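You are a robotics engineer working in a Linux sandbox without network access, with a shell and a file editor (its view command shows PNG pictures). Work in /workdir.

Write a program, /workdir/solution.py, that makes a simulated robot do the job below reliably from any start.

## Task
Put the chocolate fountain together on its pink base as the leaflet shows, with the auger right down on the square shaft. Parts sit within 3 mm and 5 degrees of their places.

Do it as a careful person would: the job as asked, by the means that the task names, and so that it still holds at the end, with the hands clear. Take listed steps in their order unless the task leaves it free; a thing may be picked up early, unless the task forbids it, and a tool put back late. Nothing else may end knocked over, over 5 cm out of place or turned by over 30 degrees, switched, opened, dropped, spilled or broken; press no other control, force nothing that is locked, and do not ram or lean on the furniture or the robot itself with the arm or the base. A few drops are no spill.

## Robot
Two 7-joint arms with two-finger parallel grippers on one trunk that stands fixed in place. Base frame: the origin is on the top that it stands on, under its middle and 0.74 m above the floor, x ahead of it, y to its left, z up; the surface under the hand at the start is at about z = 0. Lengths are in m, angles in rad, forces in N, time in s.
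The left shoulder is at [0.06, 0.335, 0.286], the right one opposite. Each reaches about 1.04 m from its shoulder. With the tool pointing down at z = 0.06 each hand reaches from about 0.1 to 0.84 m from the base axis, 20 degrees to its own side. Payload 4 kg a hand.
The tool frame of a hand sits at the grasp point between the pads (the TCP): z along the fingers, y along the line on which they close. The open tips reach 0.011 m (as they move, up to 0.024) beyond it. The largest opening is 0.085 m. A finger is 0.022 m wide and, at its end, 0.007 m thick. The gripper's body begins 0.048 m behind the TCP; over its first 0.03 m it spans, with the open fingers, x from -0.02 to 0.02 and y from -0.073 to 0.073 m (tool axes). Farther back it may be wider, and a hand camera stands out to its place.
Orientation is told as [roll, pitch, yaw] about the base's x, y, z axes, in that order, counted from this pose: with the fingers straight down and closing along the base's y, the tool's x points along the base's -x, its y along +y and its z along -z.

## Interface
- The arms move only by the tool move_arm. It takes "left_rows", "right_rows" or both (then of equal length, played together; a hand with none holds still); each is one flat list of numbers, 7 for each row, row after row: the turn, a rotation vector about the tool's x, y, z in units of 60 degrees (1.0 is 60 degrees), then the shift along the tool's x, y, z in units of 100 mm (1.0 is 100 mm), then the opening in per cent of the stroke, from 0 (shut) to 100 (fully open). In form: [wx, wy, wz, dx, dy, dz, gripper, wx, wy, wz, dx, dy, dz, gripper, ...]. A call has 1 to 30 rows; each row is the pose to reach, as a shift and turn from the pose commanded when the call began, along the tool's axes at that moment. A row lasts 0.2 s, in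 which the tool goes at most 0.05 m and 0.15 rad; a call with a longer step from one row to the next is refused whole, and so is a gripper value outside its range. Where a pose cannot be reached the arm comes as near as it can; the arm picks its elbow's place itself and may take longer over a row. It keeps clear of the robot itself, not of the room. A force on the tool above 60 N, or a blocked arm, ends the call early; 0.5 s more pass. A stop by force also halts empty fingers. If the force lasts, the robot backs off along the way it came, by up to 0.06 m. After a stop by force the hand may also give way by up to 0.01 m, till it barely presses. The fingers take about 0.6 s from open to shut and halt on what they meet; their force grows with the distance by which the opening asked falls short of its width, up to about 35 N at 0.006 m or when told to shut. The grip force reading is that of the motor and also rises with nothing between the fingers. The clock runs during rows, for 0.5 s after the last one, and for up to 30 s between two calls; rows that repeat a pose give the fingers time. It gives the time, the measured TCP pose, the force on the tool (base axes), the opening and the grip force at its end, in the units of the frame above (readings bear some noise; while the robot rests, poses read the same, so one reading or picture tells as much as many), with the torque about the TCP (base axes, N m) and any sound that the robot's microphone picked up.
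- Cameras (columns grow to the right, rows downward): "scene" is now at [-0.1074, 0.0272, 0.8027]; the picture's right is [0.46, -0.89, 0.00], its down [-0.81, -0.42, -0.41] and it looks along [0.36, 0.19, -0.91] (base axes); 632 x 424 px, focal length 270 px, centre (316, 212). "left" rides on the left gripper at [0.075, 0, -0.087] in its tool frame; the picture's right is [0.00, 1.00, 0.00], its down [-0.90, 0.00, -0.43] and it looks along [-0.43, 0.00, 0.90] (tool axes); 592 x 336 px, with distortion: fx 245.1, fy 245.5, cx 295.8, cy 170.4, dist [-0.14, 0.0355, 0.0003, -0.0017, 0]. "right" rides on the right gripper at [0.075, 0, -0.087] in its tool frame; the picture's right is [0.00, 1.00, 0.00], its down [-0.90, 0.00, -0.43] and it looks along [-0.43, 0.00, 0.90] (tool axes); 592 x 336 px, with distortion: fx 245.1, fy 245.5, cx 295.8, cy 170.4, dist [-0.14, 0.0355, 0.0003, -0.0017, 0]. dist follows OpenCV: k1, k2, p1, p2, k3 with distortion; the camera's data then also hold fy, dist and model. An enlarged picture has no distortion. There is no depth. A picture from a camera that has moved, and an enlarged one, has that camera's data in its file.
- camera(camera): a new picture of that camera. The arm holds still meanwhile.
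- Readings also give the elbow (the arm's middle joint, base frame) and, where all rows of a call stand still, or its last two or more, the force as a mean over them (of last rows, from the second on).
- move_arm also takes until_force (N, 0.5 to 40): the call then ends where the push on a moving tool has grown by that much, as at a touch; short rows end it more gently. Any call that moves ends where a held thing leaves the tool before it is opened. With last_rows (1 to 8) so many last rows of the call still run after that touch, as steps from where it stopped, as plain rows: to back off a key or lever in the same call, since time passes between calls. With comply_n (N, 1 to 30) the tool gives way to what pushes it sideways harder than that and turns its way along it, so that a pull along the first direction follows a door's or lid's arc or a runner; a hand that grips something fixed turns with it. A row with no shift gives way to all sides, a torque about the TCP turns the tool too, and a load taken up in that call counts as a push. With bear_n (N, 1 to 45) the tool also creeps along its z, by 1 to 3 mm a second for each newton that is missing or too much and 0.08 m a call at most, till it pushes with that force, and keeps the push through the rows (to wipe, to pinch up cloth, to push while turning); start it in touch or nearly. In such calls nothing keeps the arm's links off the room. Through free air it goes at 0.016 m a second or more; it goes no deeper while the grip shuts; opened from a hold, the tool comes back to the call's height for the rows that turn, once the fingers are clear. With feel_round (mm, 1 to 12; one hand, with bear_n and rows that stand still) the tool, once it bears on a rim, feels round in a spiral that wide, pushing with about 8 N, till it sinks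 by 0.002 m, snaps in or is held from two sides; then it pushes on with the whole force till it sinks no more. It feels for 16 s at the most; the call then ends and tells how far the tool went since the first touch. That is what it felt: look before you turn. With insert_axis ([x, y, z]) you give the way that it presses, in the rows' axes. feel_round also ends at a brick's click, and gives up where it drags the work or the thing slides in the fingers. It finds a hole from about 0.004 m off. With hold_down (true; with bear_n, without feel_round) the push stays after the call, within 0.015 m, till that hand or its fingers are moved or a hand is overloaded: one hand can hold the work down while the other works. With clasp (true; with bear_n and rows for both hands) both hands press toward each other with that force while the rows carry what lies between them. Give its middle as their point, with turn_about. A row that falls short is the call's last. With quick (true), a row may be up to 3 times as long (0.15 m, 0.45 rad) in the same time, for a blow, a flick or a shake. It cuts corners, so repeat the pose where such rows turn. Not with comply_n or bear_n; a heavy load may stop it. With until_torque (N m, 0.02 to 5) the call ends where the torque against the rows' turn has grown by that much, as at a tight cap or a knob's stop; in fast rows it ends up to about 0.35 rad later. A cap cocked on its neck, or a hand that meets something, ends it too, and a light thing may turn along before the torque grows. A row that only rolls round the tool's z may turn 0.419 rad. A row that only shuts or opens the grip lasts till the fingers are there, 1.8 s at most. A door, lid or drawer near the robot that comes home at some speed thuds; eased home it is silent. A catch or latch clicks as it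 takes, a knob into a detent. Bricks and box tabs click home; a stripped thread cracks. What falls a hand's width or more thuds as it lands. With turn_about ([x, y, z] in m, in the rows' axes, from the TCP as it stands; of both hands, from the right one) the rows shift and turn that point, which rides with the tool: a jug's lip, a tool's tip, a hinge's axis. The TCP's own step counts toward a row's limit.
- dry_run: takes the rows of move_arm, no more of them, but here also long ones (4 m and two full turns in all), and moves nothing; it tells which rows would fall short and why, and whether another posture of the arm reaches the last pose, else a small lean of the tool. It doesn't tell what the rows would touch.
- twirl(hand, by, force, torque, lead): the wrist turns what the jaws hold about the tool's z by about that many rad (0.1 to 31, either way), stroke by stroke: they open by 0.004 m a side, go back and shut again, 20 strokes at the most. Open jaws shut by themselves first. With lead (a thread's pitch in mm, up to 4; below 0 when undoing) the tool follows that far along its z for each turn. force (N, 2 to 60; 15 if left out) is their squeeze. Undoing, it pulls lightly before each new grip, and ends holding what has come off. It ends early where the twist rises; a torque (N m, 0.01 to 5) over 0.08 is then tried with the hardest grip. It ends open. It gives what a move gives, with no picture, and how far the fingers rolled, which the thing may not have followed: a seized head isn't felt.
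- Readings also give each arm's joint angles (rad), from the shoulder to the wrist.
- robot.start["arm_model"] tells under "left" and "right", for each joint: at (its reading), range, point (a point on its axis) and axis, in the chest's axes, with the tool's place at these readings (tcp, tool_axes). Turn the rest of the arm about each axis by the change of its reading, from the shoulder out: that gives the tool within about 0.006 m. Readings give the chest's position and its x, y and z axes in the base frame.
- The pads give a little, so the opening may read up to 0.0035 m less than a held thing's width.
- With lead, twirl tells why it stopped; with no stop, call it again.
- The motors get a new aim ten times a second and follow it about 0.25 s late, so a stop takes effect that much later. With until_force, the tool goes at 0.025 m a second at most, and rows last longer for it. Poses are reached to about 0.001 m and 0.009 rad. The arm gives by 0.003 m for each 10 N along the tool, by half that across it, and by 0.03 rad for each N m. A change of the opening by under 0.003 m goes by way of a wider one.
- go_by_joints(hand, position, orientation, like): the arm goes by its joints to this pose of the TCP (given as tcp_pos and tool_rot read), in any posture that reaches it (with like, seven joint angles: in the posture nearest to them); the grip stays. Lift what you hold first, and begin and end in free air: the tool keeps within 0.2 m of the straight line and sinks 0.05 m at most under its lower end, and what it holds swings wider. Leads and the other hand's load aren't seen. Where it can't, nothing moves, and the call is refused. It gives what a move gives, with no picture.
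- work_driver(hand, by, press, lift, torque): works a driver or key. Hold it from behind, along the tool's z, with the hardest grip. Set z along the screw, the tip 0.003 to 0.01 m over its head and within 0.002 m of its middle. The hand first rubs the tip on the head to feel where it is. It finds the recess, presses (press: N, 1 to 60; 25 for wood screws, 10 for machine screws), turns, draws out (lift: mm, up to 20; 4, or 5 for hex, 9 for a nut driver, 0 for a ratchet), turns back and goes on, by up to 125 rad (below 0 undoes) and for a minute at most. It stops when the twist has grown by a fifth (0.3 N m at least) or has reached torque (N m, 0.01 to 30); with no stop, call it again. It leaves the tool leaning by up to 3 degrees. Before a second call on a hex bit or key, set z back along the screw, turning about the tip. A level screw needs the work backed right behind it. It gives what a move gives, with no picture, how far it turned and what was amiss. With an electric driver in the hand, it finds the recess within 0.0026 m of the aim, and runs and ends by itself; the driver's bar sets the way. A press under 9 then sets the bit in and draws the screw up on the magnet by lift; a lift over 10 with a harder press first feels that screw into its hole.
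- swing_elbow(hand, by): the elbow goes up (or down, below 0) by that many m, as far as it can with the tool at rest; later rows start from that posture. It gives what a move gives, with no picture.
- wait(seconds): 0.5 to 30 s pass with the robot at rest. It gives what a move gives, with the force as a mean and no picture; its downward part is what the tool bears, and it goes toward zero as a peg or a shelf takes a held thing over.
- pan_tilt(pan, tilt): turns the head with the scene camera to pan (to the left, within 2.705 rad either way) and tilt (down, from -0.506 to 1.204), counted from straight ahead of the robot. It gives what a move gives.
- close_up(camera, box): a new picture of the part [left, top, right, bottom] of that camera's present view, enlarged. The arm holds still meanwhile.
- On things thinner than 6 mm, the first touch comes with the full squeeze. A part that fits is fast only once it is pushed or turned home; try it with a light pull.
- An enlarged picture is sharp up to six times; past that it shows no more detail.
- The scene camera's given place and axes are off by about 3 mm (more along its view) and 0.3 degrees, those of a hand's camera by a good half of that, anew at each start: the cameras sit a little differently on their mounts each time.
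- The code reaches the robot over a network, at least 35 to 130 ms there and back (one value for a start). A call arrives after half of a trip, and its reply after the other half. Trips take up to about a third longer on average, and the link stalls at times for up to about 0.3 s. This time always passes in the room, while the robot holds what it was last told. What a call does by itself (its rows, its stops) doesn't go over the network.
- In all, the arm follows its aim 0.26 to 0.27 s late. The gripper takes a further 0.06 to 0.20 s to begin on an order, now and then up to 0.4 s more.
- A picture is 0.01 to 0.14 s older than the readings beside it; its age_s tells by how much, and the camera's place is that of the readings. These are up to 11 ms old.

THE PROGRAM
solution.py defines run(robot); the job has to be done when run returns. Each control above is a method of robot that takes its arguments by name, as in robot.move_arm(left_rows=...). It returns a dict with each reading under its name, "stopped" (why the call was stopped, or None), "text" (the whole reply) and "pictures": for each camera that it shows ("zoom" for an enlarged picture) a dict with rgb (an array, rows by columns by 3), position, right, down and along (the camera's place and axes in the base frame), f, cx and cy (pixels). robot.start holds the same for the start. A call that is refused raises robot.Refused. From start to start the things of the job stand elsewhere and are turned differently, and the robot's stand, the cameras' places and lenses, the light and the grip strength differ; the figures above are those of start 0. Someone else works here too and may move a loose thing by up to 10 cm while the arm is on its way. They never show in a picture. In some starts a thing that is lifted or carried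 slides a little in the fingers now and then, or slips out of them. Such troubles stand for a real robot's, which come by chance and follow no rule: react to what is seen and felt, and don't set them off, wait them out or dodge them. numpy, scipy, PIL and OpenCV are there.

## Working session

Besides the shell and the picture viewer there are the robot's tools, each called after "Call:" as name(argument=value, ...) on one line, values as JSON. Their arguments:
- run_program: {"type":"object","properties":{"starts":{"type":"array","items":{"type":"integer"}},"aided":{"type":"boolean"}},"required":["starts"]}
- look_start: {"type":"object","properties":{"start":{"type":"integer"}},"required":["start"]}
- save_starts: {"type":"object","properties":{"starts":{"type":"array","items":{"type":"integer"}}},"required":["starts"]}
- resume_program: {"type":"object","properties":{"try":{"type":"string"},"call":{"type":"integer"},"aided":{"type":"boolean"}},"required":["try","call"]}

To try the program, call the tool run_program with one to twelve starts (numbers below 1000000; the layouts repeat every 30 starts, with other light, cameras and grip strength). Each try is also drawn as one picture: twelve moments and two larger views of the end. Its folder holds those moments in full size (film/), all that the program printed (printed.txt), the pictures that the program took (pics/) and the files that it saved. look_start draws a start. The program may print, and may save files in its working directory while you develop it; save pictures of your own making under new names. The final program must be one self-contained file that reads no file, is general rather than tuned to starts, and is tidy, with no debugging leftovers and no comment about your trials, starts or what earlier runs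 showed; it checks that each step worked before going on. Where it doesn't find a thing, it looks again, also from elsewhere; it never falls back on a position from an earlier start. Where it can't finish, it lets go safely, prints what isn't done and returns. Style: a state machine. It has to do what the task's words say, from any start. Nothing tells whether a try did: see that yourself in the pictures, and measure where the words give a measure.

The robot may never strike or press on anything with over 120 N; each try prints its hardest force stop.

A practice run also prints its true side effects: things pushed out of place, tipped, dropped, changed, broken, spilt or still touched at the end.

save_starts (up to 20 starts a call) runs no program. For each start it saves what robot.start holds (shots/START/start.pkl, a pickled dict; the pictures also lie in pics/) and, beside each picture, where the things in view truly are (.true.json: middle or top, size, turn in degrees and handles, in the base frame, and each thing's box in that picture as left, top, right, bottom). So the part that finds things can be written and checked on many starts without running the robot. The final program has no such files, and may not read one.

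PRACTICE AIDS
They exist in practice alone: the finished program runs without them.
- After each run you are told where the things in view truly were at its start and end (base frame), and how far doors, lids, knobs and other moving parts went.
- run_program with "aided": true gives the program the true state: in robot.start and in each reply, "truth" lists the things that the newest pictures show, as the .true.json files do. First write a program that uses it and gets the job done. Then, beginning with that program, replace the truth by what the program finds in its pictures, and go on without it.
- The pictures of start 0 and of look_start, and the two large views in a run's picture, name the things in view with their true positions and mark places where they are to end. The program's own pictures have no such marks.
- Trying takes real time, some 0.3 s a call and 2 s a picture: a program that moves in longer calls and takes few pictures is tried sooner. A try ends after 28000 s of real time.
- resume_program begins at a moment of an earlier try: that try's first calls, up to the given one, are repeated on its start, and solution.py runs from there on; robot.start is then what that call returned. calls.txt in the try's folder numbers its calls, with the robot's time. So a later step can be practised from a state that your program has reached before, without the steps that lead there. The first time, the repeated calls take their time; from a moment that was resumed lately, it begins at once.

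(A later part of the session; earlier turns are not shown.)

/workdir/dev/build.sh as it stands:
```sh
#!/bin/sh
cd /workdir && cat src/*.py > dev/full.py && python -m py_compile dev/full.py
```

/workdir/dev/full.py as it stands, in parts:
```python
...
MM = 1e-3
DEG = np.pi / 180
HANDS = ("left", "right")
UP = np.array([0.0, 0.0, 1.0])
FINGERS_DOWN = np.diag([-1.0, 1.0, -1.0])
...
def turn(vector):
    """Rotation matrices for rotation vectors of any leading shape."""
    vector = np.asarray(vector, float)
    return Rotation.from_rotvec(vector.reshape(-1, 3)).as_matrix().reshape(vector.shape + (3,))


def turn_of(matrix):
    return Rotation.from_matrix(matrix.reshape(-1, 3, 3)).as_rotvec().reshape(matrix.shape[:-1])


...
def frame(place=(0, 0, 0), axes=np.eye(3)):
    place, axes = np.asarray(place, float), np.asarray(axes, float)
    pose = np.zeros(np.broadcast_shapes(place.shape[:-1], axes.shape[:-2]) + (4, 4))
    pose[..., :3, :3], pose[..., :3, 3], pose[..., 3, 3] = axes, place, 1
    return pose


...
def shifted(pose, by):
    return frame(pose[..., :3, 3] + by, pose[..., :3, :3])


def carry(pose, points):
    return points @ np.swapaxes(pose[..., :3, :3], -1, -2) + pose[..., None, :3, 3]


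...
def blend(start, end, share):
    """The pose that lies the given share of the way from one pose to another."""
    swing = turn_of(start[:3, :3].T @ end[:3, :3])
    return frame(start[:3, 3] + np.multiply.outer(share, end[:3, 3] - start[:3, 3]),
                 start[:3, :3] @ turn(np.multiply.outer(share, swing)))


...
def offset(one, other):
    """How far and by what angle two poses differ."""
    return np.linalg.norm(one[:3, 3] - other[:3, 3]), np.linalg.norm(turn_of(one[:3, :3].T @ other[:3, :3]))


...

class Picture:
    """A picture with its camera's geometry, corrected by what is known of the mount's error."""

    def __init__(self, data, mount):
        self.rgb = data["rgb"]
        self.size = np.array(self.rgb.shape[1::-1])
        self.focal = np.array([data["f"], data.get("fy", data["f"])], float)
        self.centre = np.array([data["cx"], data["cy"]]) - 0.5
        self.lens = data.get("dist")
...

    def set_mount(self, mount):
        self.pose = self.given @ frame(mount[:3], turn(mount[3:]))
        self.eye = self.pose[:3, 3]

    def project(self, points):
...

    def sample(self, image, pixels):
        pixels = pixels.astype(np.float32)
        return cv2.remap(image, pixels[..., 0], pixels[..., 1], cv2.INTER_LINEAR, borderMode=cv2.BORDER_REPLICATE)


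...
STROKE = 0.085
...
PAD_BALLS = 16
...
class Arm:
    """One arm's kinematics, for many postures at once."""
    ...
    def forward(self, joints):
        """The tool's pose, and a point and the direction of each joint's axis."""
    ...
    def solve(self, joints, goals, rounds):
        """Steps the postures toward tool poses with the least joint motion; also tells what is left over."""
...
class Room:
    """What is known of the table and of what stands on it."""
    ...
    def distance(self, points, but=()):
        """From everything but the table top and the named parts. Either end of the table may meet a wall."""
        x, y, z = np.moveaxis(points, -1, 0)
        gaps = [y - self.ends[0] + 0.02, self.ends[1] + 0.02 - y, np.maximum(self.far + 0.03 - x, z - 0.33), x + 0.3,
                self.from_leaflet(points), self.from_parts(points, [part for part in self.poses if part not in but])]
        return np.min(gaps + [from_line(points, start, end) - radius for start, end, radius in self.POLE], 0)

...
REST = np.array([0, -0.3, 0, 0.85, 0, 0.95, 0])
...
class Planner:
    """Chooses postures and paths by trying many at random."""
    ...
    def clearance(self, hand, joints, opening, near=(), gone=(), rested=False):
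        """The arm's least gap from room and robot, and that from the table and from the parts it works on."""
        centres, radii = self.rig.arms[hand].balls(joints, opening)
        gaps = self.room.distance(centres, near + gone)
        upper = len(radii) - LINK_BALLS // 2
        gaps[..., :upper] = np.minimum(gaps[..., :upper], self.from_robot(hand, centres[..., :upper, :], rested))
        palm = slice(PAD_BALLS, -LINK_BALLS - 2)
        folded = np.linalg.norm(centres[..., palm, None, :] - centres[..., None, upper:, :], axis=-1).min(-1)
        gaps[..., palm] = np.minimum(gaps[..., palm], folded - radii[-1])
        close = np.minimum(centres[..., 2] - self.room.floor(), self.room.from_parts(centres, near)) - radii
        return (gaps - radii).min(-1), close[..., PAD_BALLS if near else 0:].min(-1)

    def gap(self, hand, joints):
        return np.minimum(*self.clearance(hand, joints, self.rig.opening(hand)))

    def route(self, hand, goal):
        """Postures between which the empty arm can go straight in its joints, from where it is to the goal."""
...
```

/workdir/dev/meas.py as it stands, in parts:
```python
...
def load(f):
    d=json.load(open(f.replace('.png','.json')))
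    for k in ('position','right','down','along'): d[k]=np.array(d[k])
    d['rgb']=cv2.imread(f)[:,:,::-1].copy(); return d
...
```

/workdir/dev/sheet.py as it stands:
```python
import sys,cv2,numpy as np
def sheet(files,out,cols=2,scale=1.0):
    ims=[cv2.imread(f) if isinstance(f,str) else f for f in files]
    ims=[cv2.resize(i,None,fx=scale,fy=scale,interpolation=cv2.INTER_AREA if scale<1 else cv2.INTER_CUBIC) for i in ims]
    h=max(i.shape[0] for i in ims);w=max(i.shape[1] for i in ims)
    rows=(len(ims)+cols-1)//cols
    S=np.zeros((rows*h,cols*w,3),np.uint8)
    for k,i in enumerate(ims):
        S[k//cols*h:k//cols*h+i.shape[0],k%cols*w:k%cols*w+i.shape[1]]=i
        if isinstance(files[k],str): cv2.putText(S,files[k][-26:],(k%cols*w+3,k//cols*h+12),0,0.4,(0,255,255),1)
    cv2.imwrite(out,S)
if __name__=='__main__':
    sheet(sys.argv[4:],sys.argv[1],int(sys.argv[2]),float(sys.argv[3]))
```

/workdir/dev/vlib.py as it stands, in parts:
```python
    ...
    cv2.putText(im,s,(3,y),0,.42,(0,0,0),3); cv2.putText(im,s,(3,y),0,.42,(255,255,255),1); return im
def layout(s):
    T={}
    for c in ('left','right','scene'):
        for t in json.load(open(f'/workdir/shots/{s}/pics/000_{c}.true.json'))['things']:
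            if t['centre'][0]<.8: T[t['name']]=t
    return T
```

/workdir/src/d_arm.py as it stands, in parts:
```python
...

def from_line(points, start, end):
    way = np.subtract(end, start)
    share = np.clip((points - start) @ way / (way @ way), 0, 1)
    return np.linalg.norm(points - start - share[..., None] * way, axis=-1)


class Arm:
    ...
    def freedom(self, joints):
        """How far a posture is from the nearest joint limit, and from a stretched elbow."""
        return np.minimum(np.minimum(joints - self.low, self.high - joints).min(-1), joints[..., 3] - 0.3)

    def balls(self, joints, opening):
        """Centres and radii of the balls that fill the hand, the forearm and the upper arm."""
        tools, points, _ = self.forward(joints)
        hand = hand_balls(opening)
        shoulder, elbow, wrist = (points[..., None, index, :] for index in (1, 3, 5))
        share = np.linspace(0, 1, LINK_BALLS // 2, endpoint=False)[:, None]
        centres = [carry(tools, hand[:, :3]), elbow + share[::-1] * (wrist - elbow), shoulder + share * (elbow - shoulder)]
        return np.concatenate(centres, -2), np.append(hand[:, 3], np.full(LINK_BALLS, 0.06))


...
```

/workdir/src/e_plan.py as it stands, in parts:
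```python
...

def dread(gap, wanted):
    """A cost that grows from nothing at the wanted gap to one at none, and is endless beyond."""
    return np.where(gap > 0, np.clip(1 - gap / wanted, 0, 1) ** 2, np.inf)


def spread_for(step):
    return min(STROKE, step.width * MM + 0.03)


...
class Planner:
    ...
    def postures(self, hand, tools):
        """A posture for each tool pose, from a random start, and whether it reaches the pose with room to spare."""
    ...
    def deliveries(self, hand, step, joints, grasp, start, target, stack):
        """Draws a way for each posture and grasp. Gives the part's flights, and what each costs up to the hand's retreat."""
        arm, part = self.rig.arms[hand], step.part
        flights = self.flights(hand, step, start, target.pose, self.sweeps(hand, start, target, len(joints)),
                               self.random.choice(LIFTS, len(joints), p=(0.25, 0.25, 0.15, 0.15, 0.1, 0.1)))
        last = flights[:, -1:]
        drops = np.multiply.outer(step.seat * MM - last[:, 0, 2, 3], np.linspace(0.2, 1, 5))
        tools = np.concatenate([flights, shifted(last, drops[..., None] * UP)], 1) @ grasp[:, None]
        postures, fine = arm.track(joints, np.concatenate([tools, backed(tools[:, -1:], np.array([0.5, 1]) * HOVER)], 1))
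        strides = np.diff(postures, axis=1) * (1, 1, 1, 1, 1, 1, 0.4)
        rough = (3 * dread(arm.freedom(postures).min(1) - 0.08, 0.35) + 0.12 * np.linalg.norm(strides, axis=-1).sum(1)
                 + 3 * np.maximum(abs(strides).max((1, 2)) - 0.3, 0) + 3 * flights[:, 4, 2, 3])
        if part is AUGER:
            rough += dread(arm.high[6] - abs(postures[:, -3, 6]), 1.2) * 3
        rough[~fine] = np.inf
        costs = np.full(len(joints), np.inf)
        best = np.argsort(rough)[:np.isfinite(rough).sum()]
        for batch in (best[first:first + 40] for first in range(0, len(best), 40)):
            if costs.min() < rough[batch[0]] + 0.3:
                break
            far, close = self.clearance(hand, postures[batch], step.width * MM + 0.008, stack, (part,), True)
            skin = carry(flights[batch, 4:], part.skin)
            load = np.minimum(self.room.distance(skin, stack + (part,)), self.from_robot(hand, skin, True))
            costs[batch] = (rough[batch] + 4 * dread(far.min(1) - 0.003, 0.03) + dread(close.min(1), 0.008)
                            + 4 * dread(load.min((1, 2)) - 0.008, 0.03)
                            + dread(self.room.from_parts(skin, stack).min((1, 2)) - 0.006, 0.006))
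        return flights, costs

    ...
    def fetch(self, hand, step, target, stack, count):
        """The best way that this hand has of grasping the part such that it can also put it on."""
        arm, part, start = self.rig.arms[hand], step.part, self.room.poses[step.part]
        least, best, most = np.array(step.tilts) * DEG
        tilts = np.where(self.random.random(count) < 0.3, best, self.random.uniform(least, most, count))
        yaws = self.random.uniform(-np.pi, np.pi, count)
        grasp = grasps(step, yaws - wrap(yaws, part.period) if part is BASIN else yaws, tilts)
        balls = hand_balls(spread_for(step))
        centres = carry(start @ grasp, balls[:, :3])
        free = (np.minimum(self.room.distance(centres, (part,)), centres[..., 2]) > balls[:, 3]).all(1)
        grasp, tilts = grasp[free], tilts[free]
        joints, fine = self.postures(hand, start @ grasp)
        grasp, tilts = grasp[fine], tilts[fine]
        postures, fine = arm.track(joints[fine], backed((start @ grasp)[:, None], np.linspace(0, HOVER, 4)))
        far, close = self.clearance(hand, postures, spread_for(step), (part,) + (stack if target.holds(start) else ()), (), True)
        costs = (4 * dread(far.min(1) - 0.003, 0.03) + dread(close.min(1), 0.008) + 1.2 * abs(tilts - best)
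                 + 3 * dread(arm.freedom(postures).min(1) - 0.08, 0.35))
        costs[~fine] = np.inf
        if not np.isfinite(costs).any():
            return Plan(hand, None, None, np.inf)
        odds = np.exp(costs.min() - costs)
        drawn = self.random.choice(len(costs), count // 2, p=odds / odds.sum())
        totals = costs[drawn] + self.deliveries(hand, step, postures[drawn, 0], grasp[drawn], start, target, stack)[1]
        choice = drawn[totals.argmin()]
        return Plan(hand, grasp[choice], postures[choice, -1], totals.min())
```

```bash
cd /workdir && sed -i 's|rough = (3 \* dread(arm.freedom(postures).min(1) - 0.08, 0.35) + 0.12|rough = (arm.strain(postures) + 0.12|; s|                 + 3 \* dread(arm.freedom(postures).min(1) - 0.08, 0.35))|                 + arm.strain(postures))|' src/e_plan.py && python - <<'E'
s=open('/workdir/src/d_arm.py').read()
s=s.replace('''    def balls(self''','''    def strain(self, postures):
        """The cost of paths that come near a joint limit or a straight wrist."""
        return 3 * dread(self.freedom(postures).min(1) - 0.08, 0.35) + dread(abs(postures[..., 5]).min(1) + 0.01, 0.5)

    def balls(self''')
p=open('/workdir/src/e_plan.py').read()
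a=p.index('def dread');b=p.index('def spread_for')
s=s.replace('def from_line',p[a:b]+'def from_line'); p=p[:a]+p[b:]
open('/workdir/src/d_arm.py','w').write(s);open('/workdir/src/e_plan.py','w').write(p)
E
dev/build.sh; export OMP_NUM_THREADS=1; (python dev/p1.py 0 1 2 3 4 5 6 7 8 9 > /tmp/p1a.txt &  python dev/p1.py 10 11 12 13 14 15 16 17 18 19 > /tmp/p1b.txt; wait); cat /tmp/p1a.txt /tmp/p1b.txt | python -c "
import sys,re
n=0
for l in sys.stdin:
    n+=1
    m=re.findall(r'\[([^\]]*)\]',l)
    if 'NO PLAN' in l or 'None' in l or min(map(float,m[1].split()))>1.8: print(l,end='')
print(n)"
```

```text
0 basin        [0.224 0.433] [4.4 inf] left tilt 34 [-1.4  0.7 -0.5  2.   0.   1.   2.6] t 5.1 route 3 0.4
0 auger        [0.376 0.555] [3.7 3.4] right tilt 67 [ 1.6  1.1  0.6  1.4  0.4 -0.5 -0.8] t 3.3 route 2 0.3
0 small tier   [ 0.114 -0.229] [3.3 3.8] left tilt 36 [ 0.5  1.1 -1.2  1.6  0.5  0.9  1.1] t 3.0 route 2 0.1
1 large tier   [0.131 0.053] [6.6 3. ] right tilt 69 [-0.   1.1 -0.5  2.   2.4 -0.9 -0.4] t 1.8 route 4 1.2
2 auger        [0.148 0.625] [1.9 4.5] left tilt 36 [-0.2  0.9  1.3  1.6 -0.3  1.5 -1.9] t 2.6 route 3 0.1
2 small tier   [ 0.171 -0.297] [2.7 3.2] left tilt 38 [ 0.7  1.  -0.5  1.3 -0.3  1.   1.7] t 2.7 route 2 0.1
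3 middle tier  [ 0.485 -0.19 ] [3.  3.1] left tilt 47 [ 0.2  1.2 -1.2  2.1 -0.9 -1.1  1.3] t 3.2 route 3 0.1
5 auger        [0.29  0.288] [2.2 2.4] left tilt 16 [-0.9  0.3 -1.   2.   0.   1.1  2.3] t 3.2 route 2 0.1
5 tower        [0.142 0.404] [inf 9.6] right tilt 45 [ 1.   1.  -0.3  0.8 -0.5  1.3  1.6] t 3.1 route 2 0.1
8 large tier   [0.057 0.174] [1.9 3. ] left tilt 62 [ 0.5  1.4 -1.1  1.7  0.4  1.6  2.2] t 2.8 route 3 0.0
9 auger        [0.307 0.395] [1.9 2.4] left tilt 16 [-1.   0.2 -0.5  2.  -0.1  1.1  2.4] t 2.3 route 2 0.0
10 auger        [0.17  0.319] [2.7 2.1] right tilt 57 [ 0.9  1.1  0.   0.9  2.2 -1.5 -1. ] t 2.4 route 2 0.0
12 auger        [0.154 0.25 ] [1.9 2.1] left tilt 53 [-0.4  0.9 -1.   1.9  0.2  1.5  2.4] t 2.4 route 3 0.1
14 tower        [0.16  0.498] [2.3 3.8] left tilt 25 [-1.7  0.6 -1.3  1.9  0.4  1.6  2.8] t 3.4 route 3 0.2
18 auger        [0.161 0.348] [13.8  4.8] right tilt 47 [ 0.8  1.3 -0.8  0.6 -0.   1.5  1.6] t 3.0 route 2 0.0
153
```

```bash
cd /workdir && python - <<'E'
s=open('src/c_vision.py').read()
a=s.index('class Picture:');b=s.index('    def set_mount')
s=s[:a]+'''def camera_pose(data):
    return frame(data["position"], turn(turn_of(np.column_stack([data["right"], data["down"], data["along"]]))))


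class View:
    """A camera's geometry, corrected by what is known of its mount's error."""

    def __init__(self, data, given, mount):
        self.size = np.array(data["rgb"].shape[1::-1])
        self.focal = np.array([data["f"], data.get("fy", data["f"])], float)
        self.centre = np.array([data["cx"], data["cy"]]) - 0.5
        self.lens, self.given = data.get("dist"), given
        self.set_mount(mount)

'''+s[b:]
s=s.replace('''    def sample(self, image''','''
class Picture(View):
    def __init__(self, data, mount):
        super().__init__(data, camera_pose(data), mount)
        self.tones = cv2.GaussianBlur(np.log(data["rgb"].astype(np.float32) + 20), (0, 0), 0.7)

    def sample(self, image''')
open('src/c_vision.py','w').write(s)
s=open('dev/vlib.py').read()
s=s.replace("def layout","_init=Picture.__init__\ndef _keep(s,d,m): _init(s,d,m); s.rgb=d['rgb']\nPicture.__init__=_keep\ndef layout")
open('dev/vlib.py','w').write(s)
E
git init -q . 2>/dev/null; printf 'runs\nshots\npics\nstart0\n__pycache__\n*.pkl\n' > .gitignore
mv src/e_plan.py src/f_plan.py
cat > src/e_rig.py <<'E'
# ---------------------------------------------------------------- the controls

class Rig:
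    """The robot's controls and readings, in terms of poses."""

    def __init__(self, robot):
        self.robot, self.now = robot, dict(robot.start)
        self.arms = {hand: Arm(self.now["arm_model"][hand], self.now["chest position"]) for hand in HANDS}
        self.grips = dict.fromkeys(HANDS, 100.0)
        self.wholes = dict(self.now["pictures"])
        self.mounts = {camera: np.zeros(6) for camera in self.wholes}
        self.lenses = {hand: np.linalg.inv(self.tool(hand)) @ camera_pose(self.wholes[hand]) for hand in HANDS}

    def call(self, control, **arguments):
        reply = getattr(self.robot, control)(**arguments)
        self.now.update(reply)
        return reply

    def tool(self, hand):
        axes = Rotation.from_euler("xyz", self.now[hand + "_tool_rot"]).as_matrix() @ FINGERS_DOWN
        return frame(self.now[hand + "_tcp_pos"], axes)

    def joints(self, hand):
        return np.array(self.now[hand + "_joint angles"])

    def opening(self, hand):
        return self.now[hand + "_opening"]

    def force(self, hand):
        return np.array(self.now[hand + "_force"])

    def rows(self, hand, poses):
        steps = np.linalg.inv(self.tool(hand)) @ np.array(poses)
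        table = [turn_of(steps[:, :3, :3]) / (60 * DEG), steps[:, :3, 3] * 10, np.full((len(steps), 1), self.grips[hand])]
        return {hand + "_rows": np.hstack(table).ravel().tolist()}

    def play(self, hand, poses, **guard):
        """Runs one row for each pose, and tells whether all of them ran."""
        while len(poses):
            count = 1
            while count < min(30, len(poses)) and offset(self.tool(hand), poses[count])[1] < 2.6:
                count += 1
            if self.call("move_arm", **self.rows(hand, poses[:count]), **guard)["stopped"]:
                return False
            poses = poses[count:]
        return True

    def follow(self, hand, poses, pace=0.025, **guard):
        """Moves the tool through the poses at so much a row, and tells whether nothing stopped it."""
        rows = [self.tool(hand)]
        for pose in poses:
            distance, angle = offset(rows[-1], pose)
            count = max(1, int(np.ceil(max(distance / pace, angle / min(0.13, 6 * pace)))))
            rows += list(blend(rows[-1], pose, np.arange(1, count + 1) / count))
        return self.play(hand, rows[1:], **guard)

    def settle(self, hand, pose, point=(0, 0, 0), within=0.4 * MM):
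        """Corrects the tool's pose till a point that rides with it is in place."""
        for _ in range(4):
            miss = np.linalg.norm(carry(self.tool(hand), np.array([point])) - carry(pose, np.array([point])))
            if miss < within and offset(self.tool(hand), pose)[1] < 0.006:
                break
            self.follow(hand, [pose], 0.008)

    def reaches(self, hand, poses):
        """Whether the arm's own controller can follow the poses from where it stands."""
        picks = np.unique(np.linspace(0, len(poses) - 1, 30).round().astype(int))
        return "fall short" not in self.robot.dry_run(**self.rows(hand, np.array(poses)[picks]))["text"]

    def grip(self, hand, opening):
        self.grips[hand] = float(np.clip(100 * opening / STROKE, 0, 100))
        self.play(hand, [self.tool(hand)] * 2)

    def swing(self, hand, goal, splits=3):
        """Goes straight in the joints to a posture, in stretches that keep the tool near a straight line."""
        start = self.joints(hand)
        tools = self.arms[hand].forward(np.linspace(start, goal, 11))[0]
        places = tools[:, :3, 3]
        direct = (np.linalg.norm(places - np.linspace(places[0], places[-1], 11), axis=1).max() < 0.08
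                  and places[:, 2].min() > places[[0, -1], 2].min() - 0.025 and abs(goal - start)[:6].max() < 1.3)
        if direct or not splits:
            angles = Rotation.from_matrix(tools[-1, :3, :3] @ FINGERS_DOWN).as_euler("xyz")
            try:
                reply = self.call("go_by_joints", hand=hand, position=places[-1].tolist(),
                                  orientation=angles.tolist(), like=goal.tolist())
                return not reply["stopped"] and abs(self.joints(hand) - goal).max() < 0.3
            except self.robot.Refused:
                if not splits:
                    return False
        return self.swing(hand, (start + goal) / 2, splits - 1) and self.swing(hand, goal, splits - 1)

    def view(self, camera):
        """The camera's present geometry, without taking a picture."""
        given = self.tool(camera) @ self.lenses[camera] if camera in HANDS else camera_pose(self.wholes[camera])
        return View(self.wholes[camera], given, self.mounts[camera])

    def picture(self, camera):
        self.wholes[camera] = self.call("camera", camera=camera)["pictures"][camera]
        return Picture(self.wholes[camera], self.mounts[camera])

    def turn_head(self, pan, tilt):
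        self.call("pan_tilt", pan=float(pan), tilt=float(tilt))
        return self.picture("scene")

    def zoom(self, camera, points):
        """An enlarged picture that takes in the points."""
        view = self.view(camera)
        view.set_mount(np.zeros(6))
        pixels = np.clip(view.project(points), 0, view.size)
        size = view.size * np.clip(((np.ptp(pixels, axis=0) + 8) / view.size).max(), 1 / 6, 1)
        corner = np.clip((pixels.min(0) + pixels.max(0) - size) / 2, 0, view.size - size)
        box = np.append(corner, corner + size).round().astype(int).tolist()
        return Picture(self.call("close_up", camera=camera, box=box)["pictures"]["zoom"], self.mounts[camera])


E
cat > dev/e7.py <<'E'
import pickle
def run(robot):
    rig=Rig(robot); room=Room(); room.ends=(-.4,.4); room.far=.7; pl=Planner(rig,room); truth={t['name']:t for t in robot.start['truth'] if t['centre'][0]<.8}
    for h in HANDS:
        T=rig.tool(h); rig.follow(h,[shifted(T,UP*(.36-T[2,3]))],.04)
        y=rig.arms[h].balls(rig.joints(h),.085)[0][:,1]; room.ends=(min(room.ends[0],y.min()-.06),max(room.ends[1],y.max()+.06))
    for h in HANDS:
        r=pl.route(h,REST); ok=all(rig.swing(h,q) for q in r[1:]); print(h,len(r),ok,(rig.joints(h)-REST).round(2),rig.now['time'])
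    rig.turn_head(0,1.1); whole=rig.wholes['scene']; truth.update({t['name']:t for t in rig.now['truth'] if t['centre'][0]<.8})
    v=rig.view('scene'); px=v.project(np.array([[x,y,z] for x in (0.02,.7) for y in (-.7,.75) for z in (0,.17)]))
    tiles=[]
    for u in range(0,632,126):
        for w in range(0,424,85):
            if u+126>px[:,0].min() and u<px[:,0].max() and w+85>px[:,1].min() and w<px[:,1].max() and u<600:
                tiles.append(rig.call('close_up',camera='scene',box=[u,w,u+127,min(424,w+85)])['pictures']['zoom'])
    pickle.dump(dict(whole=whole,tiles=tiles,truth=truth,now={k:v for k,v in rig.now.items() if k!='pictures'},start=robot.start),open('log.pkl','wb'))
E
dev/build.sh; cat dev/full.py dev/e7.py > solution.py; git add -A >/dev/null; git -c user.name=a -c user.email=a@b commit -qm wip
```

```text
bash: git: command not found
bash: git: command not found
```

Call:
run_program(starts=[0,11], aided=true)

```text
start 0: the program crashed; ended at 2 s after 2 calls; force stops 0; side effects: none; picture: runs/012_start0/film.png
truly, at the start (base frame, m): fountain base middle [0.147, 0.201, 0.042], turned -1.0 degrees; fountain basin middle [0.224, 0.433, 0.018], turned 81.0 degrees; fountain auger middle [0.376, 0.555, 0.083], turned -59.0 degrees; fountain tower middle [0.307, 0.249, 0.078], turned -26.0 degrees; large fountain tier middle [0.26, 0.042, 0.018], turned -97.0 degrees; middle fountain tier middle [0.295, -0.145, 0.016], turned -124.0 degrees; small fountain tier middle [0.114, -0.229, 0.015], turned -2.0 degrees; fountain crown middle [0.175, 0.661, 0.014], turned -137.0 degrees; auger stabiliser middle [0.351, 0.171, 0.017], turned 17.0 degrees; leaflet middle [0.599, 0.272, 0.133], turned -89.0 degrees
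truly, at the end (base frame, m): fountain base middle [0.147, 0.201, 0.042], turned -1.0 degrees; fountain basin middle [0.224, 0.433, 0.018], turned 81.0 degrees; fountain auger middle [0.376, 0.555, 0.083], turned -59.0 degrees; fountain tower middle [0.307, 0.249, 0.078], turned -26.0 degrees; large fountain tier middle [0.26, 0.042, 0.018], turned -97.0 degrees; middle fountain tier middle [0.295, -0.145, 0.016], turned -124.0 degrees; small fountain tier middle [0.114, -0.229, 0.015], turned -2.0 degrees; fountain crown middle [0.175, 0.661, 0.014], turned -137.0 degrees; auger stabiliser middle [0.351, 0.171, 0.017], turned 17.0 degrees; leaflet middle [0.599, 0.272, 0.133], turned -89.0 degrees
Traceback (most recent call last):
  File "solution.py", line 1023, in run
    r=pl.route(h,REST); ok=all(rig.swing(h,q) for q in r[1:]); print(h,len(r),ok,(rig.joints(h)-REST).round(2),rig.now['time'])
                                                       ~^^^^
TypeError: 'NoneType' object is not subscriptable

start 11: the program crashed; ended at 2 s after 2 calls; force stops 0; side effects: none; picture: runs/012_start11/film.png
truly, at the start (base frame, m): fountain base middle [0.438, -0.059, 0.042], turned 168.0 degrees; fountain basin middle [0.499, -0.308, 0.018], turned -118.0 degrees; fountain auger middle [0.325, -0.364, 0.083], turned 107.0 degrees; fountain tower middle [0.347, -0.55, 0.078], turned 56.0 degrees; large fountain tier middle [0.424, 0.135, 0.018], turned 107.0 degrees; middle fountain tier middle [0.298, 0.367, 0.016], turned 122.0 degrees; small fountain tier middle [0.453, 0.32, 0.015], turned 38.0 degrees; fountain crown middle [0.265, -0.434, 0.014], turned -51.0 degrees; auger stabiliser middle [0.242, 0.235, 0.017], turned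 30.0 degrees; leaflet middle [0.194, -0.028, 0.133], turned 93.0 degrees
truly, at the end (base frame, m): fountain base middle [0.438, -0.059, 0.042], turned 168.0 degrees; fountain basin middle [0.499, -0.308, 0.018], turned -118.0 degrees; fountain auger middle [0.325, -0.364, 0.083], turned 107.0 degrees; fountain tower middle [0.347, -0.55, 0.078], turned 56.0 degrees; large fountain tier middle [0.424, 0.135, 0.018], turned 107.0 degrees; middle fountain tier middle [0.298, 0.367, 0.016], turned 122.0 degrees; small fountain tier middle [0.453, 0.32, 0.015], turned 38.0 degrees; fountain crown middle [0.265, -0.434, 0.014], turned -51.0 degrees; auger stabiliser middle [0.242, 0.235, 0.017], turned 30.0 degrees; leaflet middle [0.194, -0.028, 0.133], turned 93.0 degrees
Traceback (most recent call last):
  File "solution.py", line 1023, in run
    r=pl.route(h,REST); ok=all(rig.swing(h,q) for q in r[1:]); print(h,len(r),ok,(rig.joints(h)-REST).round(2),rig.now['time'])
                                                       ~^^^^
TypeError: 'NoneType' object is not subscriptable
```

```bash
cd /workdir && rm -f .gitignore; wc -l src/* && python - <<'E'
s=open('src/d_arm.py').read()
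s=s.replace("y - self.ends[0] + 0.02, self.ends[1] + 0.02 - y","y - self.ends[0] + 0.04, self.ends[1] + 0.04 - y")
open('src/d_arm.py','w').write(s)
s=open('src/f_plan.py').read()
s=s.replace("close[..., PAD_BALLS if near else 0:].min(-1)","close[..., PAD_BALLS if near else 0:upper].min(-1)")
open('src/f_plan.py','w').write(s)
E
dev/build.sh; cat dev/full.py dev/e7.py > solution.py
cat > dev/p2.py <<'E'
from vlib import *
class R: pass
for s in range(20):
    r=R(); r.start=pickle.load(open(f'shots/{s}/start.pkl','rb')); rig=Rig(r); room=Room(); room.ends=(-.4,.4); room.far=.7; pl=Planner(rig,room)
    for h in HANDS:
        T=rig.tool(h); rig.now[h+'_joint angles']=rig.arms[h].solve(rig.joints(h),shifted(T,UP*(.36-T[2,3])),8)[0]
        y=rig.arms[h].balls(rig.joints(h),.085)[0][:,1]; room.ends=(min(room.ends[0],y.min()-.06),max(room.ends[1],y.max()+.06))
    o=[]
    for h in HANDS:
        g=pl.gap(h,np.array([rig.joints(h),REST])); r=pl.route(h,REST); o+=[g,None if r is None else len(r)]; rig.now[h+'_joint angles']=REST
    print(s,np.round(room.ends,2),*o)
E
python dev/p2.py
```

```text
  106 src/a_base.py
  221 src/b_parts.py
  178 src/c_vision.py
  167 src/d_arm.py
  115 src/e_rig.py
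  228 src/f_plan.py
 1015 total
0 [-0.4   0.63] [0.079 0.176] 2 [0.047 0.037] 2
1 [-0.4   0.53] [0.04  0.164] 2 [0.043 0.037] 2
2 [-0.4   0.56] [0.079 0.176] 2 [0.046 0.037] 2
3 [-0.4   0.48] [0.079 0.121] 3 [0.046 0.037] 2
4 [-0.6  0.4] [0.045 0.037] 2 [0.04  0.175] 3
5 [-0.63  0.4 ] [0.046 0.037] 2 [0.079 0.176] 2
6 [-0.4   0.51] [0.04  0.144] 2 [0.045 0.037] 2
7 [-0.49  0.4 ] [0.045 0.037] 2 [0.04  0.123] 2
8 [-0.4   0.69] [0.079 0.176] 2 [0.047 0.037] 2
9 [-0.58  0.4 ] [0.045 0.037] 2 [0.04  0.176] 2
10 [-0.55  0.4 ] [0.045 0.037] 2 [0.04  0.176] 2
11 [-0.4   0.41] [0.04  0.049] 3 [0.045 0.037] 2
12 [-0.59  0.4 ] [0.045 0.037] 2 [0.04  0.176] 3
13 [-0.48  0.4 ] [0.045 0.037] 2 [0.04  0.113] 2
14 [-0.41  0.43] [0.04  0.064] 2 [0.04  0.044] 3
15 [-0.4  0.5] [0.079 0.137] 3 [0.046 0.037] 2
16 [-0.4   0.67] [0.079 0.176] 2 [0.046 0.037] 2
17 [-0.44  0.49] [0.04  0.124] 2 [0.04 0.08] 2
18 [-0.61  0.4 ] [0.046 0.037] 2 [0.079 0.176] 2
19 [-0.47  0.4 ] [0.045 0.037] 2 [0.04  0.112] 2
```

Call:
run_program(starts=[0,11,32,63,4,35,66,8,39,70], aided=true)

```text
start 0: the program ran to its end; ended at 22 s after 23 calls; force stops 0; side effects: none; picture: runs/013_start0/film.png
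truly, at the start (base frame, m): fountain base middle [0.147, 0.201, 0.042], turned -1.0 degrees; fountain basin middle [0.224, 0.433, 0.018], turned 81.0 degrees; fountain auger middle [0.376, 0.555, 0.083], turned -59.0 degrees; fountain tower middle [0.307, 0.249, 0.078], turned -26.0 degrees; large fountain tier middle [0.26, 0.042, 0.018], turned -97.0 degrees; middle fountain tier middle [0.295, -0.145, 0.016], turned -124.0 degrees; small fountain tier middle [0.114, -0.229, 0.015], turned -2.0 degrees; fountain crown middle [0.175, 0.661, 0.014], turned -137.0 degrees; auger stabiliser middle [0.351, 0.171, 0.017], turned 17.0 degrees; leaflet middle [0.599, 0.272, 0.133], turned -89.0 degrees
truly, at the end (base frame, m): fountain base middle [0.147, 0.201, 0.042], turned -1.0 degrees; fountain basin middle [0.224, 0.433, 0.018], turned 81.0 degrees; fountain auger middle [0.376, 0.555, 0.083], turned -59.0 degrees; fountain tower middle [0.307, 0.249, 0.078], turned -26.0 degrees; large fountain tier middle [0.26, 0.042, 0.018], turned -97.0 degrees; middle fountain tier middle [0.295, -0.145, 0.016], turned -124.0 degrees; small fountain tier middle [0.114, -0.229, 0.015], turned -2.0 degrees; auger stabiliser middle [0.351, 0.171, 0.017], turned 17.0 degrees
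left 2 True [ 0.    0.01  0.   -0.01  0.    0.01 -0.  ] 10.7
right 2 True [-0.   -0.    0.    0.   -0.01 -0.01  0.01] 19.3

start 11: the program ran to its end; ended at 24 s after 24 calls; force stops 0; side effects: none; picture: runs/013_start11/film.png
truly, at the start (base frame, m): fountain base middle [0.438, -0.059, 0.042], turned 168.0 degrees; fountain basin middle [0.499, -0.308, 0.018], turned -118.0 degrees; fountain auger middle [0.325, -0.364, 0.083], turned 107.0 degrees; fountain tower middle [0.347, -0.55, 0.078], turned 56.0 degrees; large fountain tier middle [0.424, 0.135, 0.018], turned 107.0 degrees; middle fountain tier middle [0.298, 0.367, 0.016], turned 122.0 degrees; small fountain tier middle [0.453, 0.32, 0.015], turned 38.0 degrees; fountain crown middle [0.265, -0.434, 0.014], turned -51.0 degrees; auger stabiliser middle [0.242, 0.235, 0.017], turned 30.0 degrees; leaflet middle [0.194, -0.028, 0.133], turned 93.0 degrees
truly, at the end (base frame, m): fountain base middle [0.438, -0.059, 0.042], turned 168.0 degrees; fountain basin middle [0.499, -0.308, 0.018], turned -118.0 degrees; fountain auger middle [0.325, -0.364, 0.083], turned 107.0 degrees; fountain tower middle [0.347, -0.55, 0.078], turned 56.0 degrees; large fountain tier middle [0.424, 0.135, 0.018], turned 107.0 degrees; middle fountain tier middle [0.298, 0.367, 0.016], turned 122.0 degrees; small fountain tier middle [0.453, 0.32, 0.015], turned 38.0 degrees; fountain crown middle [0.265, -0.434, 0.014], turned -51.0 degrees; auger stabiliser middle [0.242, 0.235, 0.017], turned 30.0 degrees
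left 3 True [-0.    0.    0.   -0.01 -0.02  0.01  0.01] 12.6
right 2 True [-0.  0.  0. -0. -0.  0.  0.] 21.3

start 32: the program ran to its end; ended at 22 s after 23 calls; force stops 0; side effects: none; picture: runs/013_start32/film.png
truly, at the start (base frame, m): fountain base middle [0.243, 0.269, 0.042], turned -59.0 degrees; fountain basin middle [0.235, 0.508, 0.018], turned -179.0 degrees; fountain auger middle [0.148, 0.625, 0.083], turned -71.0 degrees; fountain tower middle [0.444, 0.518, 0.078], turned -142.0 degrees; large fountain tier middle [0.205, 0.077, 0.018], turned -90.0 degrees; middle fountain tier middle [0.359, 0.0, 0.016], turned 89.0 degrees; small fountain tier middle [0.171, -0.297, 0.015], turned 103.0 degrees; fountain crown middle [0.273, 0.687, 0.014], turned -61.0 degrees; auger stabiliser middle [0.414, -0.232, 0.017], turned 115.0 degrees; leaflet middle [0.585, 0.209, 0.133], turned -85.0 degrees
truly, at the end (base frame, m): fountain base middle [0.243, 0.269, 0.042], turned -59.0 degrees; fountain basin middle [0.235, 0.508, 0.018], turned -179.0 degrees; fountain tower middle [0.444, 0.518, 0.078], turned -142.0 degrees; large fountain tier middle [0.205, 0.077, 0.018], turned -90.0 degrees; middle fountain tier middle [0.359, 0.0, 0.016], turned 89.0 degrees; small fountain tier middle [0.171, -0.297, 0.015], turned 103.0 degrees; fountain crown middle [0.273, 0.687, 0.014], turned -61.0 degrees; auger stabiliser middle [0.414, -0.232, 0.017], turned 115.0 degrees
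left 2 True [ 0.01  0.   -0.   -0.01  0.02  0.01 -0.01] 11.5
right 2 True [ 0.02  0.    0.01 -0.01  0.01  0.01 -0.  ] 20.1

start 63: the program ran to its end; ended at 22 s after 23 calls; force stops 0; side effects: none; picture: runs/013_start63/film.png
truly, at the start (base frame, m): fountain base middle [0.15, 0.152, 0.042], turned 176.0 degrees; fountain basin middle [0.346, 0.211, 0.018], turned 11.0 degrees; fountain auger middle [0.19, 0.546, 0.083], turned -57.0 degrees; fountain tower middle [0.379, 0.379, 0.078], turned -119.0 degrees; large fountain tier middle [0.359, 0.023, 0.018], turned -171.0 degrees; middle fountain tier middle [0.485, -0.19, 0.016], turned 3.0 degrees; small fountain tier middle [0.222, -0.376, 0.015], turned -39.0 degrees; fountain crown middle [0.369, 0.538, 0.014], turned -6.0 degrees; auger stabiliser middle [0.353, -0.103, 0.017], turned 174.0 degrees; leaflet middle [0.574, 0.119, 0.133], turned -86.0 degrees
truly, at the end (base frame, m): fountain base middle [0.15, 0.152, 0.042], turned 176.0 degrees; fountain basin middle [0.346, 0.211, 0.018], turned 11.0 degrees; fountain auger middle [0.19, 0.546, 0.083], turned -57.0 degrees; fountain tower middle [0.379, 0.379, 0.078], turned -119.0 degrees; large fountain tier middle [0.359, 0.023, 0.018], turned -171.0 degrees; middle fountain tier middle [0.485, -0.19, 0.016], turned 3.0 degrees; small fountain tier middle [0.222, -0.376, 0.015], turned -39.0 degrees; fountain crown middle [0.369, 0.538, 0.014], turned -6.0 degrees; auger stabiliser middle [0.353, -0.103, 0.017], turned 174.0 degrees
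left 2 True [-0.02  0.   -0.   -0.   -0.02  0.    0.  ] 11.2
right 2 True [ 0.02 -0.    0.    0.    0.01 -0.   -0.  ] 19.9

start 4: the program ran to its end; ended at 25 s after 29 calls; force stops 0; side effects: none; picture: runs/013_start4/film.png
truly, at the start (base frame, m): fountain base middle [0.224, 0.008, 0.042], turned 36.0 degrees; fountain basin middle [0.285, 0.2, 0.018], turned -90.0 degrees; fountain auger middle [0.275, 0.43, 0.083], turned -55.0 degrees; fountain tower middle [0.255, 0.505, 0.078], turned -21.0 degrees; large fountain tier middle [0.249, -0.174, 0.018], turned -78.0 degrees; middle fountain tier middle [0.383, -0.259, 0.016], turned -92.0 degrees; small fountain tier middle [0.205, -0.46, 0.015], turned 84.0 degrees; fountain crown middle [0.283, 0.354, 0.014], turned 80.0 degrees; auger stabiliser middle [0.228, -0.357, 0.017], turned 97.0 degrees; leaflet middle [0.543, 0.119, 0.133], turned -106.0 degrees; leaflet middle [0.921, 0.0, 0.133], turned 90.0 degrees
truly, at the end (base frame, m): fountain base middle [0.224, 0.008, 0.042], turned 36.0 degrees; fountain basin middle [0.285, 0.2, 0.018], turned -90.0 degrees; fountain auger middle [0.275, 0.43, 0.083], turned -55.0 degrees; fountain tower middle [0.255, 0.505, 0.078], turned -21.0 degrees; large fountain tier middle [0.249, -0.174, 0.018], turned -78.0 degrees; middle fountain tier middle [0.383, -0.259, 0.016], turned -92.0 degrees; small fountain tier middle [0.205, -0.46, 0.015], turned 84.0 degrees; fountain crown middle [0.283, 0.354, 0.014], turned 80.0 degrees; auger stabiliser middle [0.228, -0.357, 0.017], turned 97.0 degrees
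left 2 True [-0.01 -0.    0.    0.   -0.02 -0.    0.01] 11.2
right 3 True [-0.    0.    0.   -0.   -0.    0.01  0.  ] 21.5

start 35: the program ran to its end; ended at 22 s after 28 calls; force stops 0; side effects: none; picture: runs/013_start35/film.png
truly, at the start (base frame, m): fountain base middle [0.175, -0.168, 0.042], turned 46.0 degrees; fountain basin middle [0.27, 0.104, 0.018], turned 165.0 degrees; fountain auger middle [0.29, 0.288, 0.083], turned -93.0 degrees; fountain tower middle [0.142, 0.404, 0.078], turned -85.0 degrees; large fountain tier middle [0.461, -0.475, 0.018], turned -67.0 degrees; middle fountain tier middle [0.215, -0.352, 0.016], turned -169.0 degrees; small fountain tier middle [0.297, -0.53, 0.015], turned -127.0 degrees; fountain crown middle [0.426, 0.353, 0.014], turned 46.0 degrees; auger stabiliser middle [0.37, -0.352, 0.017], turned 166.0 degrees; leaflet middle [0.581, -0.139, 0.133], turned -98.0 degrees
truly, at the end (base frame, m): fountain base middle [0.175, -0.168, 0.042], turned 46.0 degrees; fountain basin middle [0.27, 0.104, 0.018], turned 165.0 degrees; fountain auger middle [0.29, 0.288, 0.083], turned -93.0 degrees; large fountain tier middle [0.461, -0.475, 0.018], turned -67.0 degrees; middle fountain tier middle [0.215, -0.352, 0.016], turned -169.0 degrees; small fountain tier middle [0.297, -0.53, 0.015], turned -127.0 degrees; fountain crown middle [0.426, 0.353, 0.014], turned 46.0 degrees; auger stabiliser middle [0.37, -0.352, 0.017], turned 166.0 degrees
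left 2 True [ 0.02  0.    0.   -0.01  0.02  0.01 -0.  ] 10.8
right 2 True [ 0.02  0.    0.01 -0.    0.01  0.   -0.  ] 19.6

start 66: the program ran to its end; ended at 23 s after 23 calls; force stops 0; side effects: none; picture: runs/013_start66/film.png
truly, at the start (base frame, m): fountain base middle [0.276, 0.144, 0.042], turned -156.0 degrees; fountain basin middle [0.36, 0.377, 0.018], turned -172.0 degrees; fountain auger middle [0.224, 0.454, 0.083], turned -72.0 degrees; fountain tower middle [0.396, 0.545, 0.078], turned 94.0 degrees; large fountain tier middle [0.274, -0.045, 0.018], turned -104.0 degrees; middle fountain tier middle [0.081, -0.166, 0.016], turned -148.0 degrees; small fountain tier middle [0.348, -0.217, 0.015], turned 97.0 degrees; auger stabiliser middle [0.246, -0.326, 0.017], turned 107.0 degrees; leaflet middle [0.567, 0.009, 0.133], turned -99.0 degrees
truly, at the end (base frame, m): fountain base middle [0.276, 0.144, 0.042], turned -156.0 degrees; fountain basin middle [0.36, 0.377, 0.018], turned -172.0 degrees; fountain auger middle [0.224, 0.454, 0.083], turned -72.0 degrees; fountain tower middle [0.396, 0.545, 0.078], turned 94.0 degrees; large fountain tier middle [0.274, -0.045, 0.018], turned -104.0 degrees; middle fountain tier middle [0.081, -0.166, 0.016], turned -148.0 degrees; small fountain tier middle [0.348, -0.217, 0.015], turned 97.0 degrees; auger stabiliser middle [0.246, -0.326, 0.017], turned 107.0 degrees
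left 3 True [-0.    0.01  0.   -0.01 -0.01  0.01  0.  ] 11.0
right 2 True [-0.02 -0.    0.    0.   -0.03 -0.    0.02] 20.0

start 8: the program ran to its end; ended at 23 s after 28 calls; force stops 0; side effects: none; picture: runs/013_start8/film.png
truly, at the start (base frame, m): fountain base middle [0.263, 0.202, 0.042], turned -90.0 degrees; fountain basin middle [0.321, 0.433, 0.018], turned -175.0 degrees; fountain tower middle [0.126, 0.628, 0.078], turned 126.0 degrees; large fountain tier middle [0.057, 0.174, 0.018], turned -110.0 degrees; middle fountain tier middle [0.199, -0.105, 0.016], turned -79.0 degrees; small fountain tier middle [0.453, -0.141, 0.015], turned -128.0 degrees; fountain crown middle [0.403, 0.253, 0.014], turned -5.0 degrees; auger stabiliser middle [0.278, 0.005, 0.017], turned -156.0 degrees; leaflet middle [0.567, 0.246, 0.133], turned -92.0 degrees
truly, at the end (base frame, m): fountain base middle [0.263, 0.202, 0.042], turned -90.0 degrees; fountain basin middle [0.321, 0.433, 0.018], turned -175.0 degrees; fountain auger middle [0.17, 0.556, 0.083], turned -120.0 degrees; large fountain tier middle [0.057, 0.174, 0.018], turned -110.0 degrees; middle fountain tier middle [0.199, -0.105, 0.016], turned -79.0 degrees; small fountain tier middle [0.453, -0.141, 0.015], turned -128.0 degrees; fountain crown middle [0.403, 0.253, 0.014], turned -5.0 degrees; auger stabiliser middle [0.278, 0.005, 0.017], turned -156.0 degrees
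left 2 True [ 0.03  0.    0.01  0.    0.02 -0.   -0.01] 10.5
right 2 True [ 0.03  0.    0.01 -0.01  0.02  0.01 -0.01] 19.2

start 39: the program ran to its end; ended at 22 s after 28 calls; force stops 0; side effects: none; picture: runs/013_start39/film.png
truly, at the start (base frame, m): fountain base middle [0.178, -0.139, 0.042], turned 120.0 degrees; fountain basin middle [0.181, 0.151, 0.018], turned 54.0 degrees; fountain auger middle [0.307, 0.395, 0.083], turned -73.0 degrees; fountain tower middle [0.217, 0.341, 0.078], turned 45.0 degrees; large fountain tier middle [0.361, -0.152, 0.018], turned -83.0 degrees; middle fountain tier middle [0.444, -0.309, 0.016], turned 70.0 degrees; small fountain tier middle [0.316, -0.464, 0.015], turned -56.0 degrees; fountain crown middle [0.4, 0.274, 0.014], turned -81.0 degrees; auger stabiliser middle [0.358, 0.051, 0.017], turned -59.0 degrees; leaflet middle [0.571, -0.002, 0.133], turned -89.0 degrees
truly, at the end (base frame, m): fountain base middle [0.178, -0.139, 0.042], turned 120.0 degrees; fountain basin middle [0.181, 0.151, 0.018], turned 54.0 degrees; fountain auger middle [0.307, 0.395, 0.083], turned -73.0 degrees; fountain tower middle [0.217, 0.341, 0.078], turned 45.0 degrees; large fountain tier middle [0.361, -0.152, 0.018], turned -83.0 degrees; middle fountain tier middle [0.444, -0.309, 0.016], turned 70.0 degrees; small fountain tier middle [0.316, -0.464, 0.015], turned -56.0 degrees; fountain crown middle [0.4, 0.274, 0.014], turned -81.0 degrees; auger stabiliser middle [0.358, 0.051, 0.017], turned -59.0 degrees
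left 2 True [-0.01  0.   -0.   -0.   -0.   -0.    0.  ] 10.7
right 2 True [-0.01  0.   -0.   -0.   -0.01  0.    0.  ] 19.3

start 70: the program ran to its end; ended at 22 s after 24 calls; force stops 0; side effects: none; picture: runs/013_start70/film.png
truly, at the start (base frame, m): fountain base middle [0.212, -0.056, 0.042], turned -6.0 degrees; fountain basin middle [0.242, 0.121, 0.018], turned -88.0 degrees; fountain auger middle [0.17, 0.319, 0.083], turned -79.0 degrees; fountain tower middle [0.444, 0.262, 0.078], turned 35.0 degrees; large fountain tier middle [0.179, -0.223, 0.018], turned 93.0 degrees; middle fountain tier middle [0.194, -0.377, 0.016], turned 28.0 degrees; small fountain tier middle [0.356, -0.313, 0.015], turned 72.0 degrees; fountain crown middle [0.327, 0.314, 0.014], turned 97.0 degrees; auger stabiliser middle [0.363, -0.036, 0.017], turned -57.0 degrees; leaflet middle [0.532, -0.062, 0.133], turned -85.0 degrees
truly, at the end (base frame, m): fountain base middle [0.212, -0.056, 0.042], turned -6.0 degrees; fountain basin middle [0.242, 0.121, 0.018], turned -88.0 degrees; fountain auger middle [0.17, 0.319, 0.083], turned -79.0 degrees; fountain tower middle [0.444, 0.262, 0.078], turned 35.0 degrees; large fountain tier middle [0.179, -0.223, 0.018], turned 93.0 degrees; middle fountain tier middle [0.194, -0.377, 0.016], turned 28.0 degrees; small fountain tier middle [0.356, -0.313, 0.015], turned 72.0 degrees; fountain crown middle [0.327, 0.314, 0.014], turned 97.0 degrees; auger stabiliser middle [0.363, -0.036, 0.017], turned -57.0 degrees
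left 2 True [ 0.   -0.    0.    0.01 -0.   -0.01  0.  ] 10.7
right 3 True [ 0.01  0.    0.   -0.01  0.01  0.01  0.  ] 20.4
```

```bash
cd /workdir; tail -n 3 runs/013_*/printed.txt | grep -v '^$' | cut -c1-150
```

```text
==> runs/013_start0/printed.txt <==
left 2 True [ 0.    0.01  0.   -0.01  0.    0.01 -0.  ] 10.7
right 2 True [-0.   -0.    0.    0.   -0.01 -0.01  0.01] 19.3
==> runs/013_start11/printed.txt <==
left 3 True [-0.    0.    0.   -0.01 -0.02  0.01  0.01] 12.6
right 2 True [-0.  0.  0. -0. -0.  0.  0.] 21.3
==> runs/013_start32/printed.txt <==
left 2 True [ 0.01  0.   -0.   -0.01  0.02  0.01 -0.01] 11.5
right 2 True [ 0.02  0.    0.01 -0.01  0.01  0.01 -0.  ] 20.1
==> runs/013_start35/printed.txt <==
left 2 True [ 0.02  0.    0.   -0.01  0.02  0.01 -0.  ] 10.8
right 2 True [ 0.02  0.    0.01 -0.    0.01  0.   -0.  ] 19.6
==> runs/013_start39/printed.txt <==
left 2 True [-0.01  0.   -0.   -0.   -0.   -0.    0.  ] 10.7
right 2 True [-0.01  0.   -0.   -0.   -0.01  0.    0.  ] 19.3
==> runs/013_start4/printed.txt <==
left 2 True [-0.01 -0.    0.    0.   -0.02 -0.    0.01] 11.2
right 3 True [-0.    0.    0.   -0.   -0.    0.01  0.  ] 21.5
==> runs/013_start63/printed.txt <==
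left 2 True [-0.02  0.   -0.   -0.   -0.02  0.    0.  ] 11.2
right 2 True [ 0.02 -0.    0.    0.    0.01 -0.   -0.  ] 19.9
==> runs/013_start66/printed.txt <==
left 3 True [-0.    0.01  0.   -0.01 -0.01  0.01  0.  ] 11.0
right 2 True [-0.02 -0.    0.    0.   -0.03 -0.    0.02] 20.0
==> runs/013_start70/printed.txt <==
left 2 True [ 0.   -0.    0.    0.01 -0.   -0.01  0.  ] 10.7
right 3 True [ 0.01  0.    0.   -0.01  0.01  0.01  0.  ] 20.4
==> runs/013_start8/printed.txt <==
left 2 True [ 0.03  0.    0.01  0.    0.02 -0.   -0.01] 10.5
right 2 True [ 0.03  0.    0.01 -0.01  0.02  0.01 -0.01] 19.2
```

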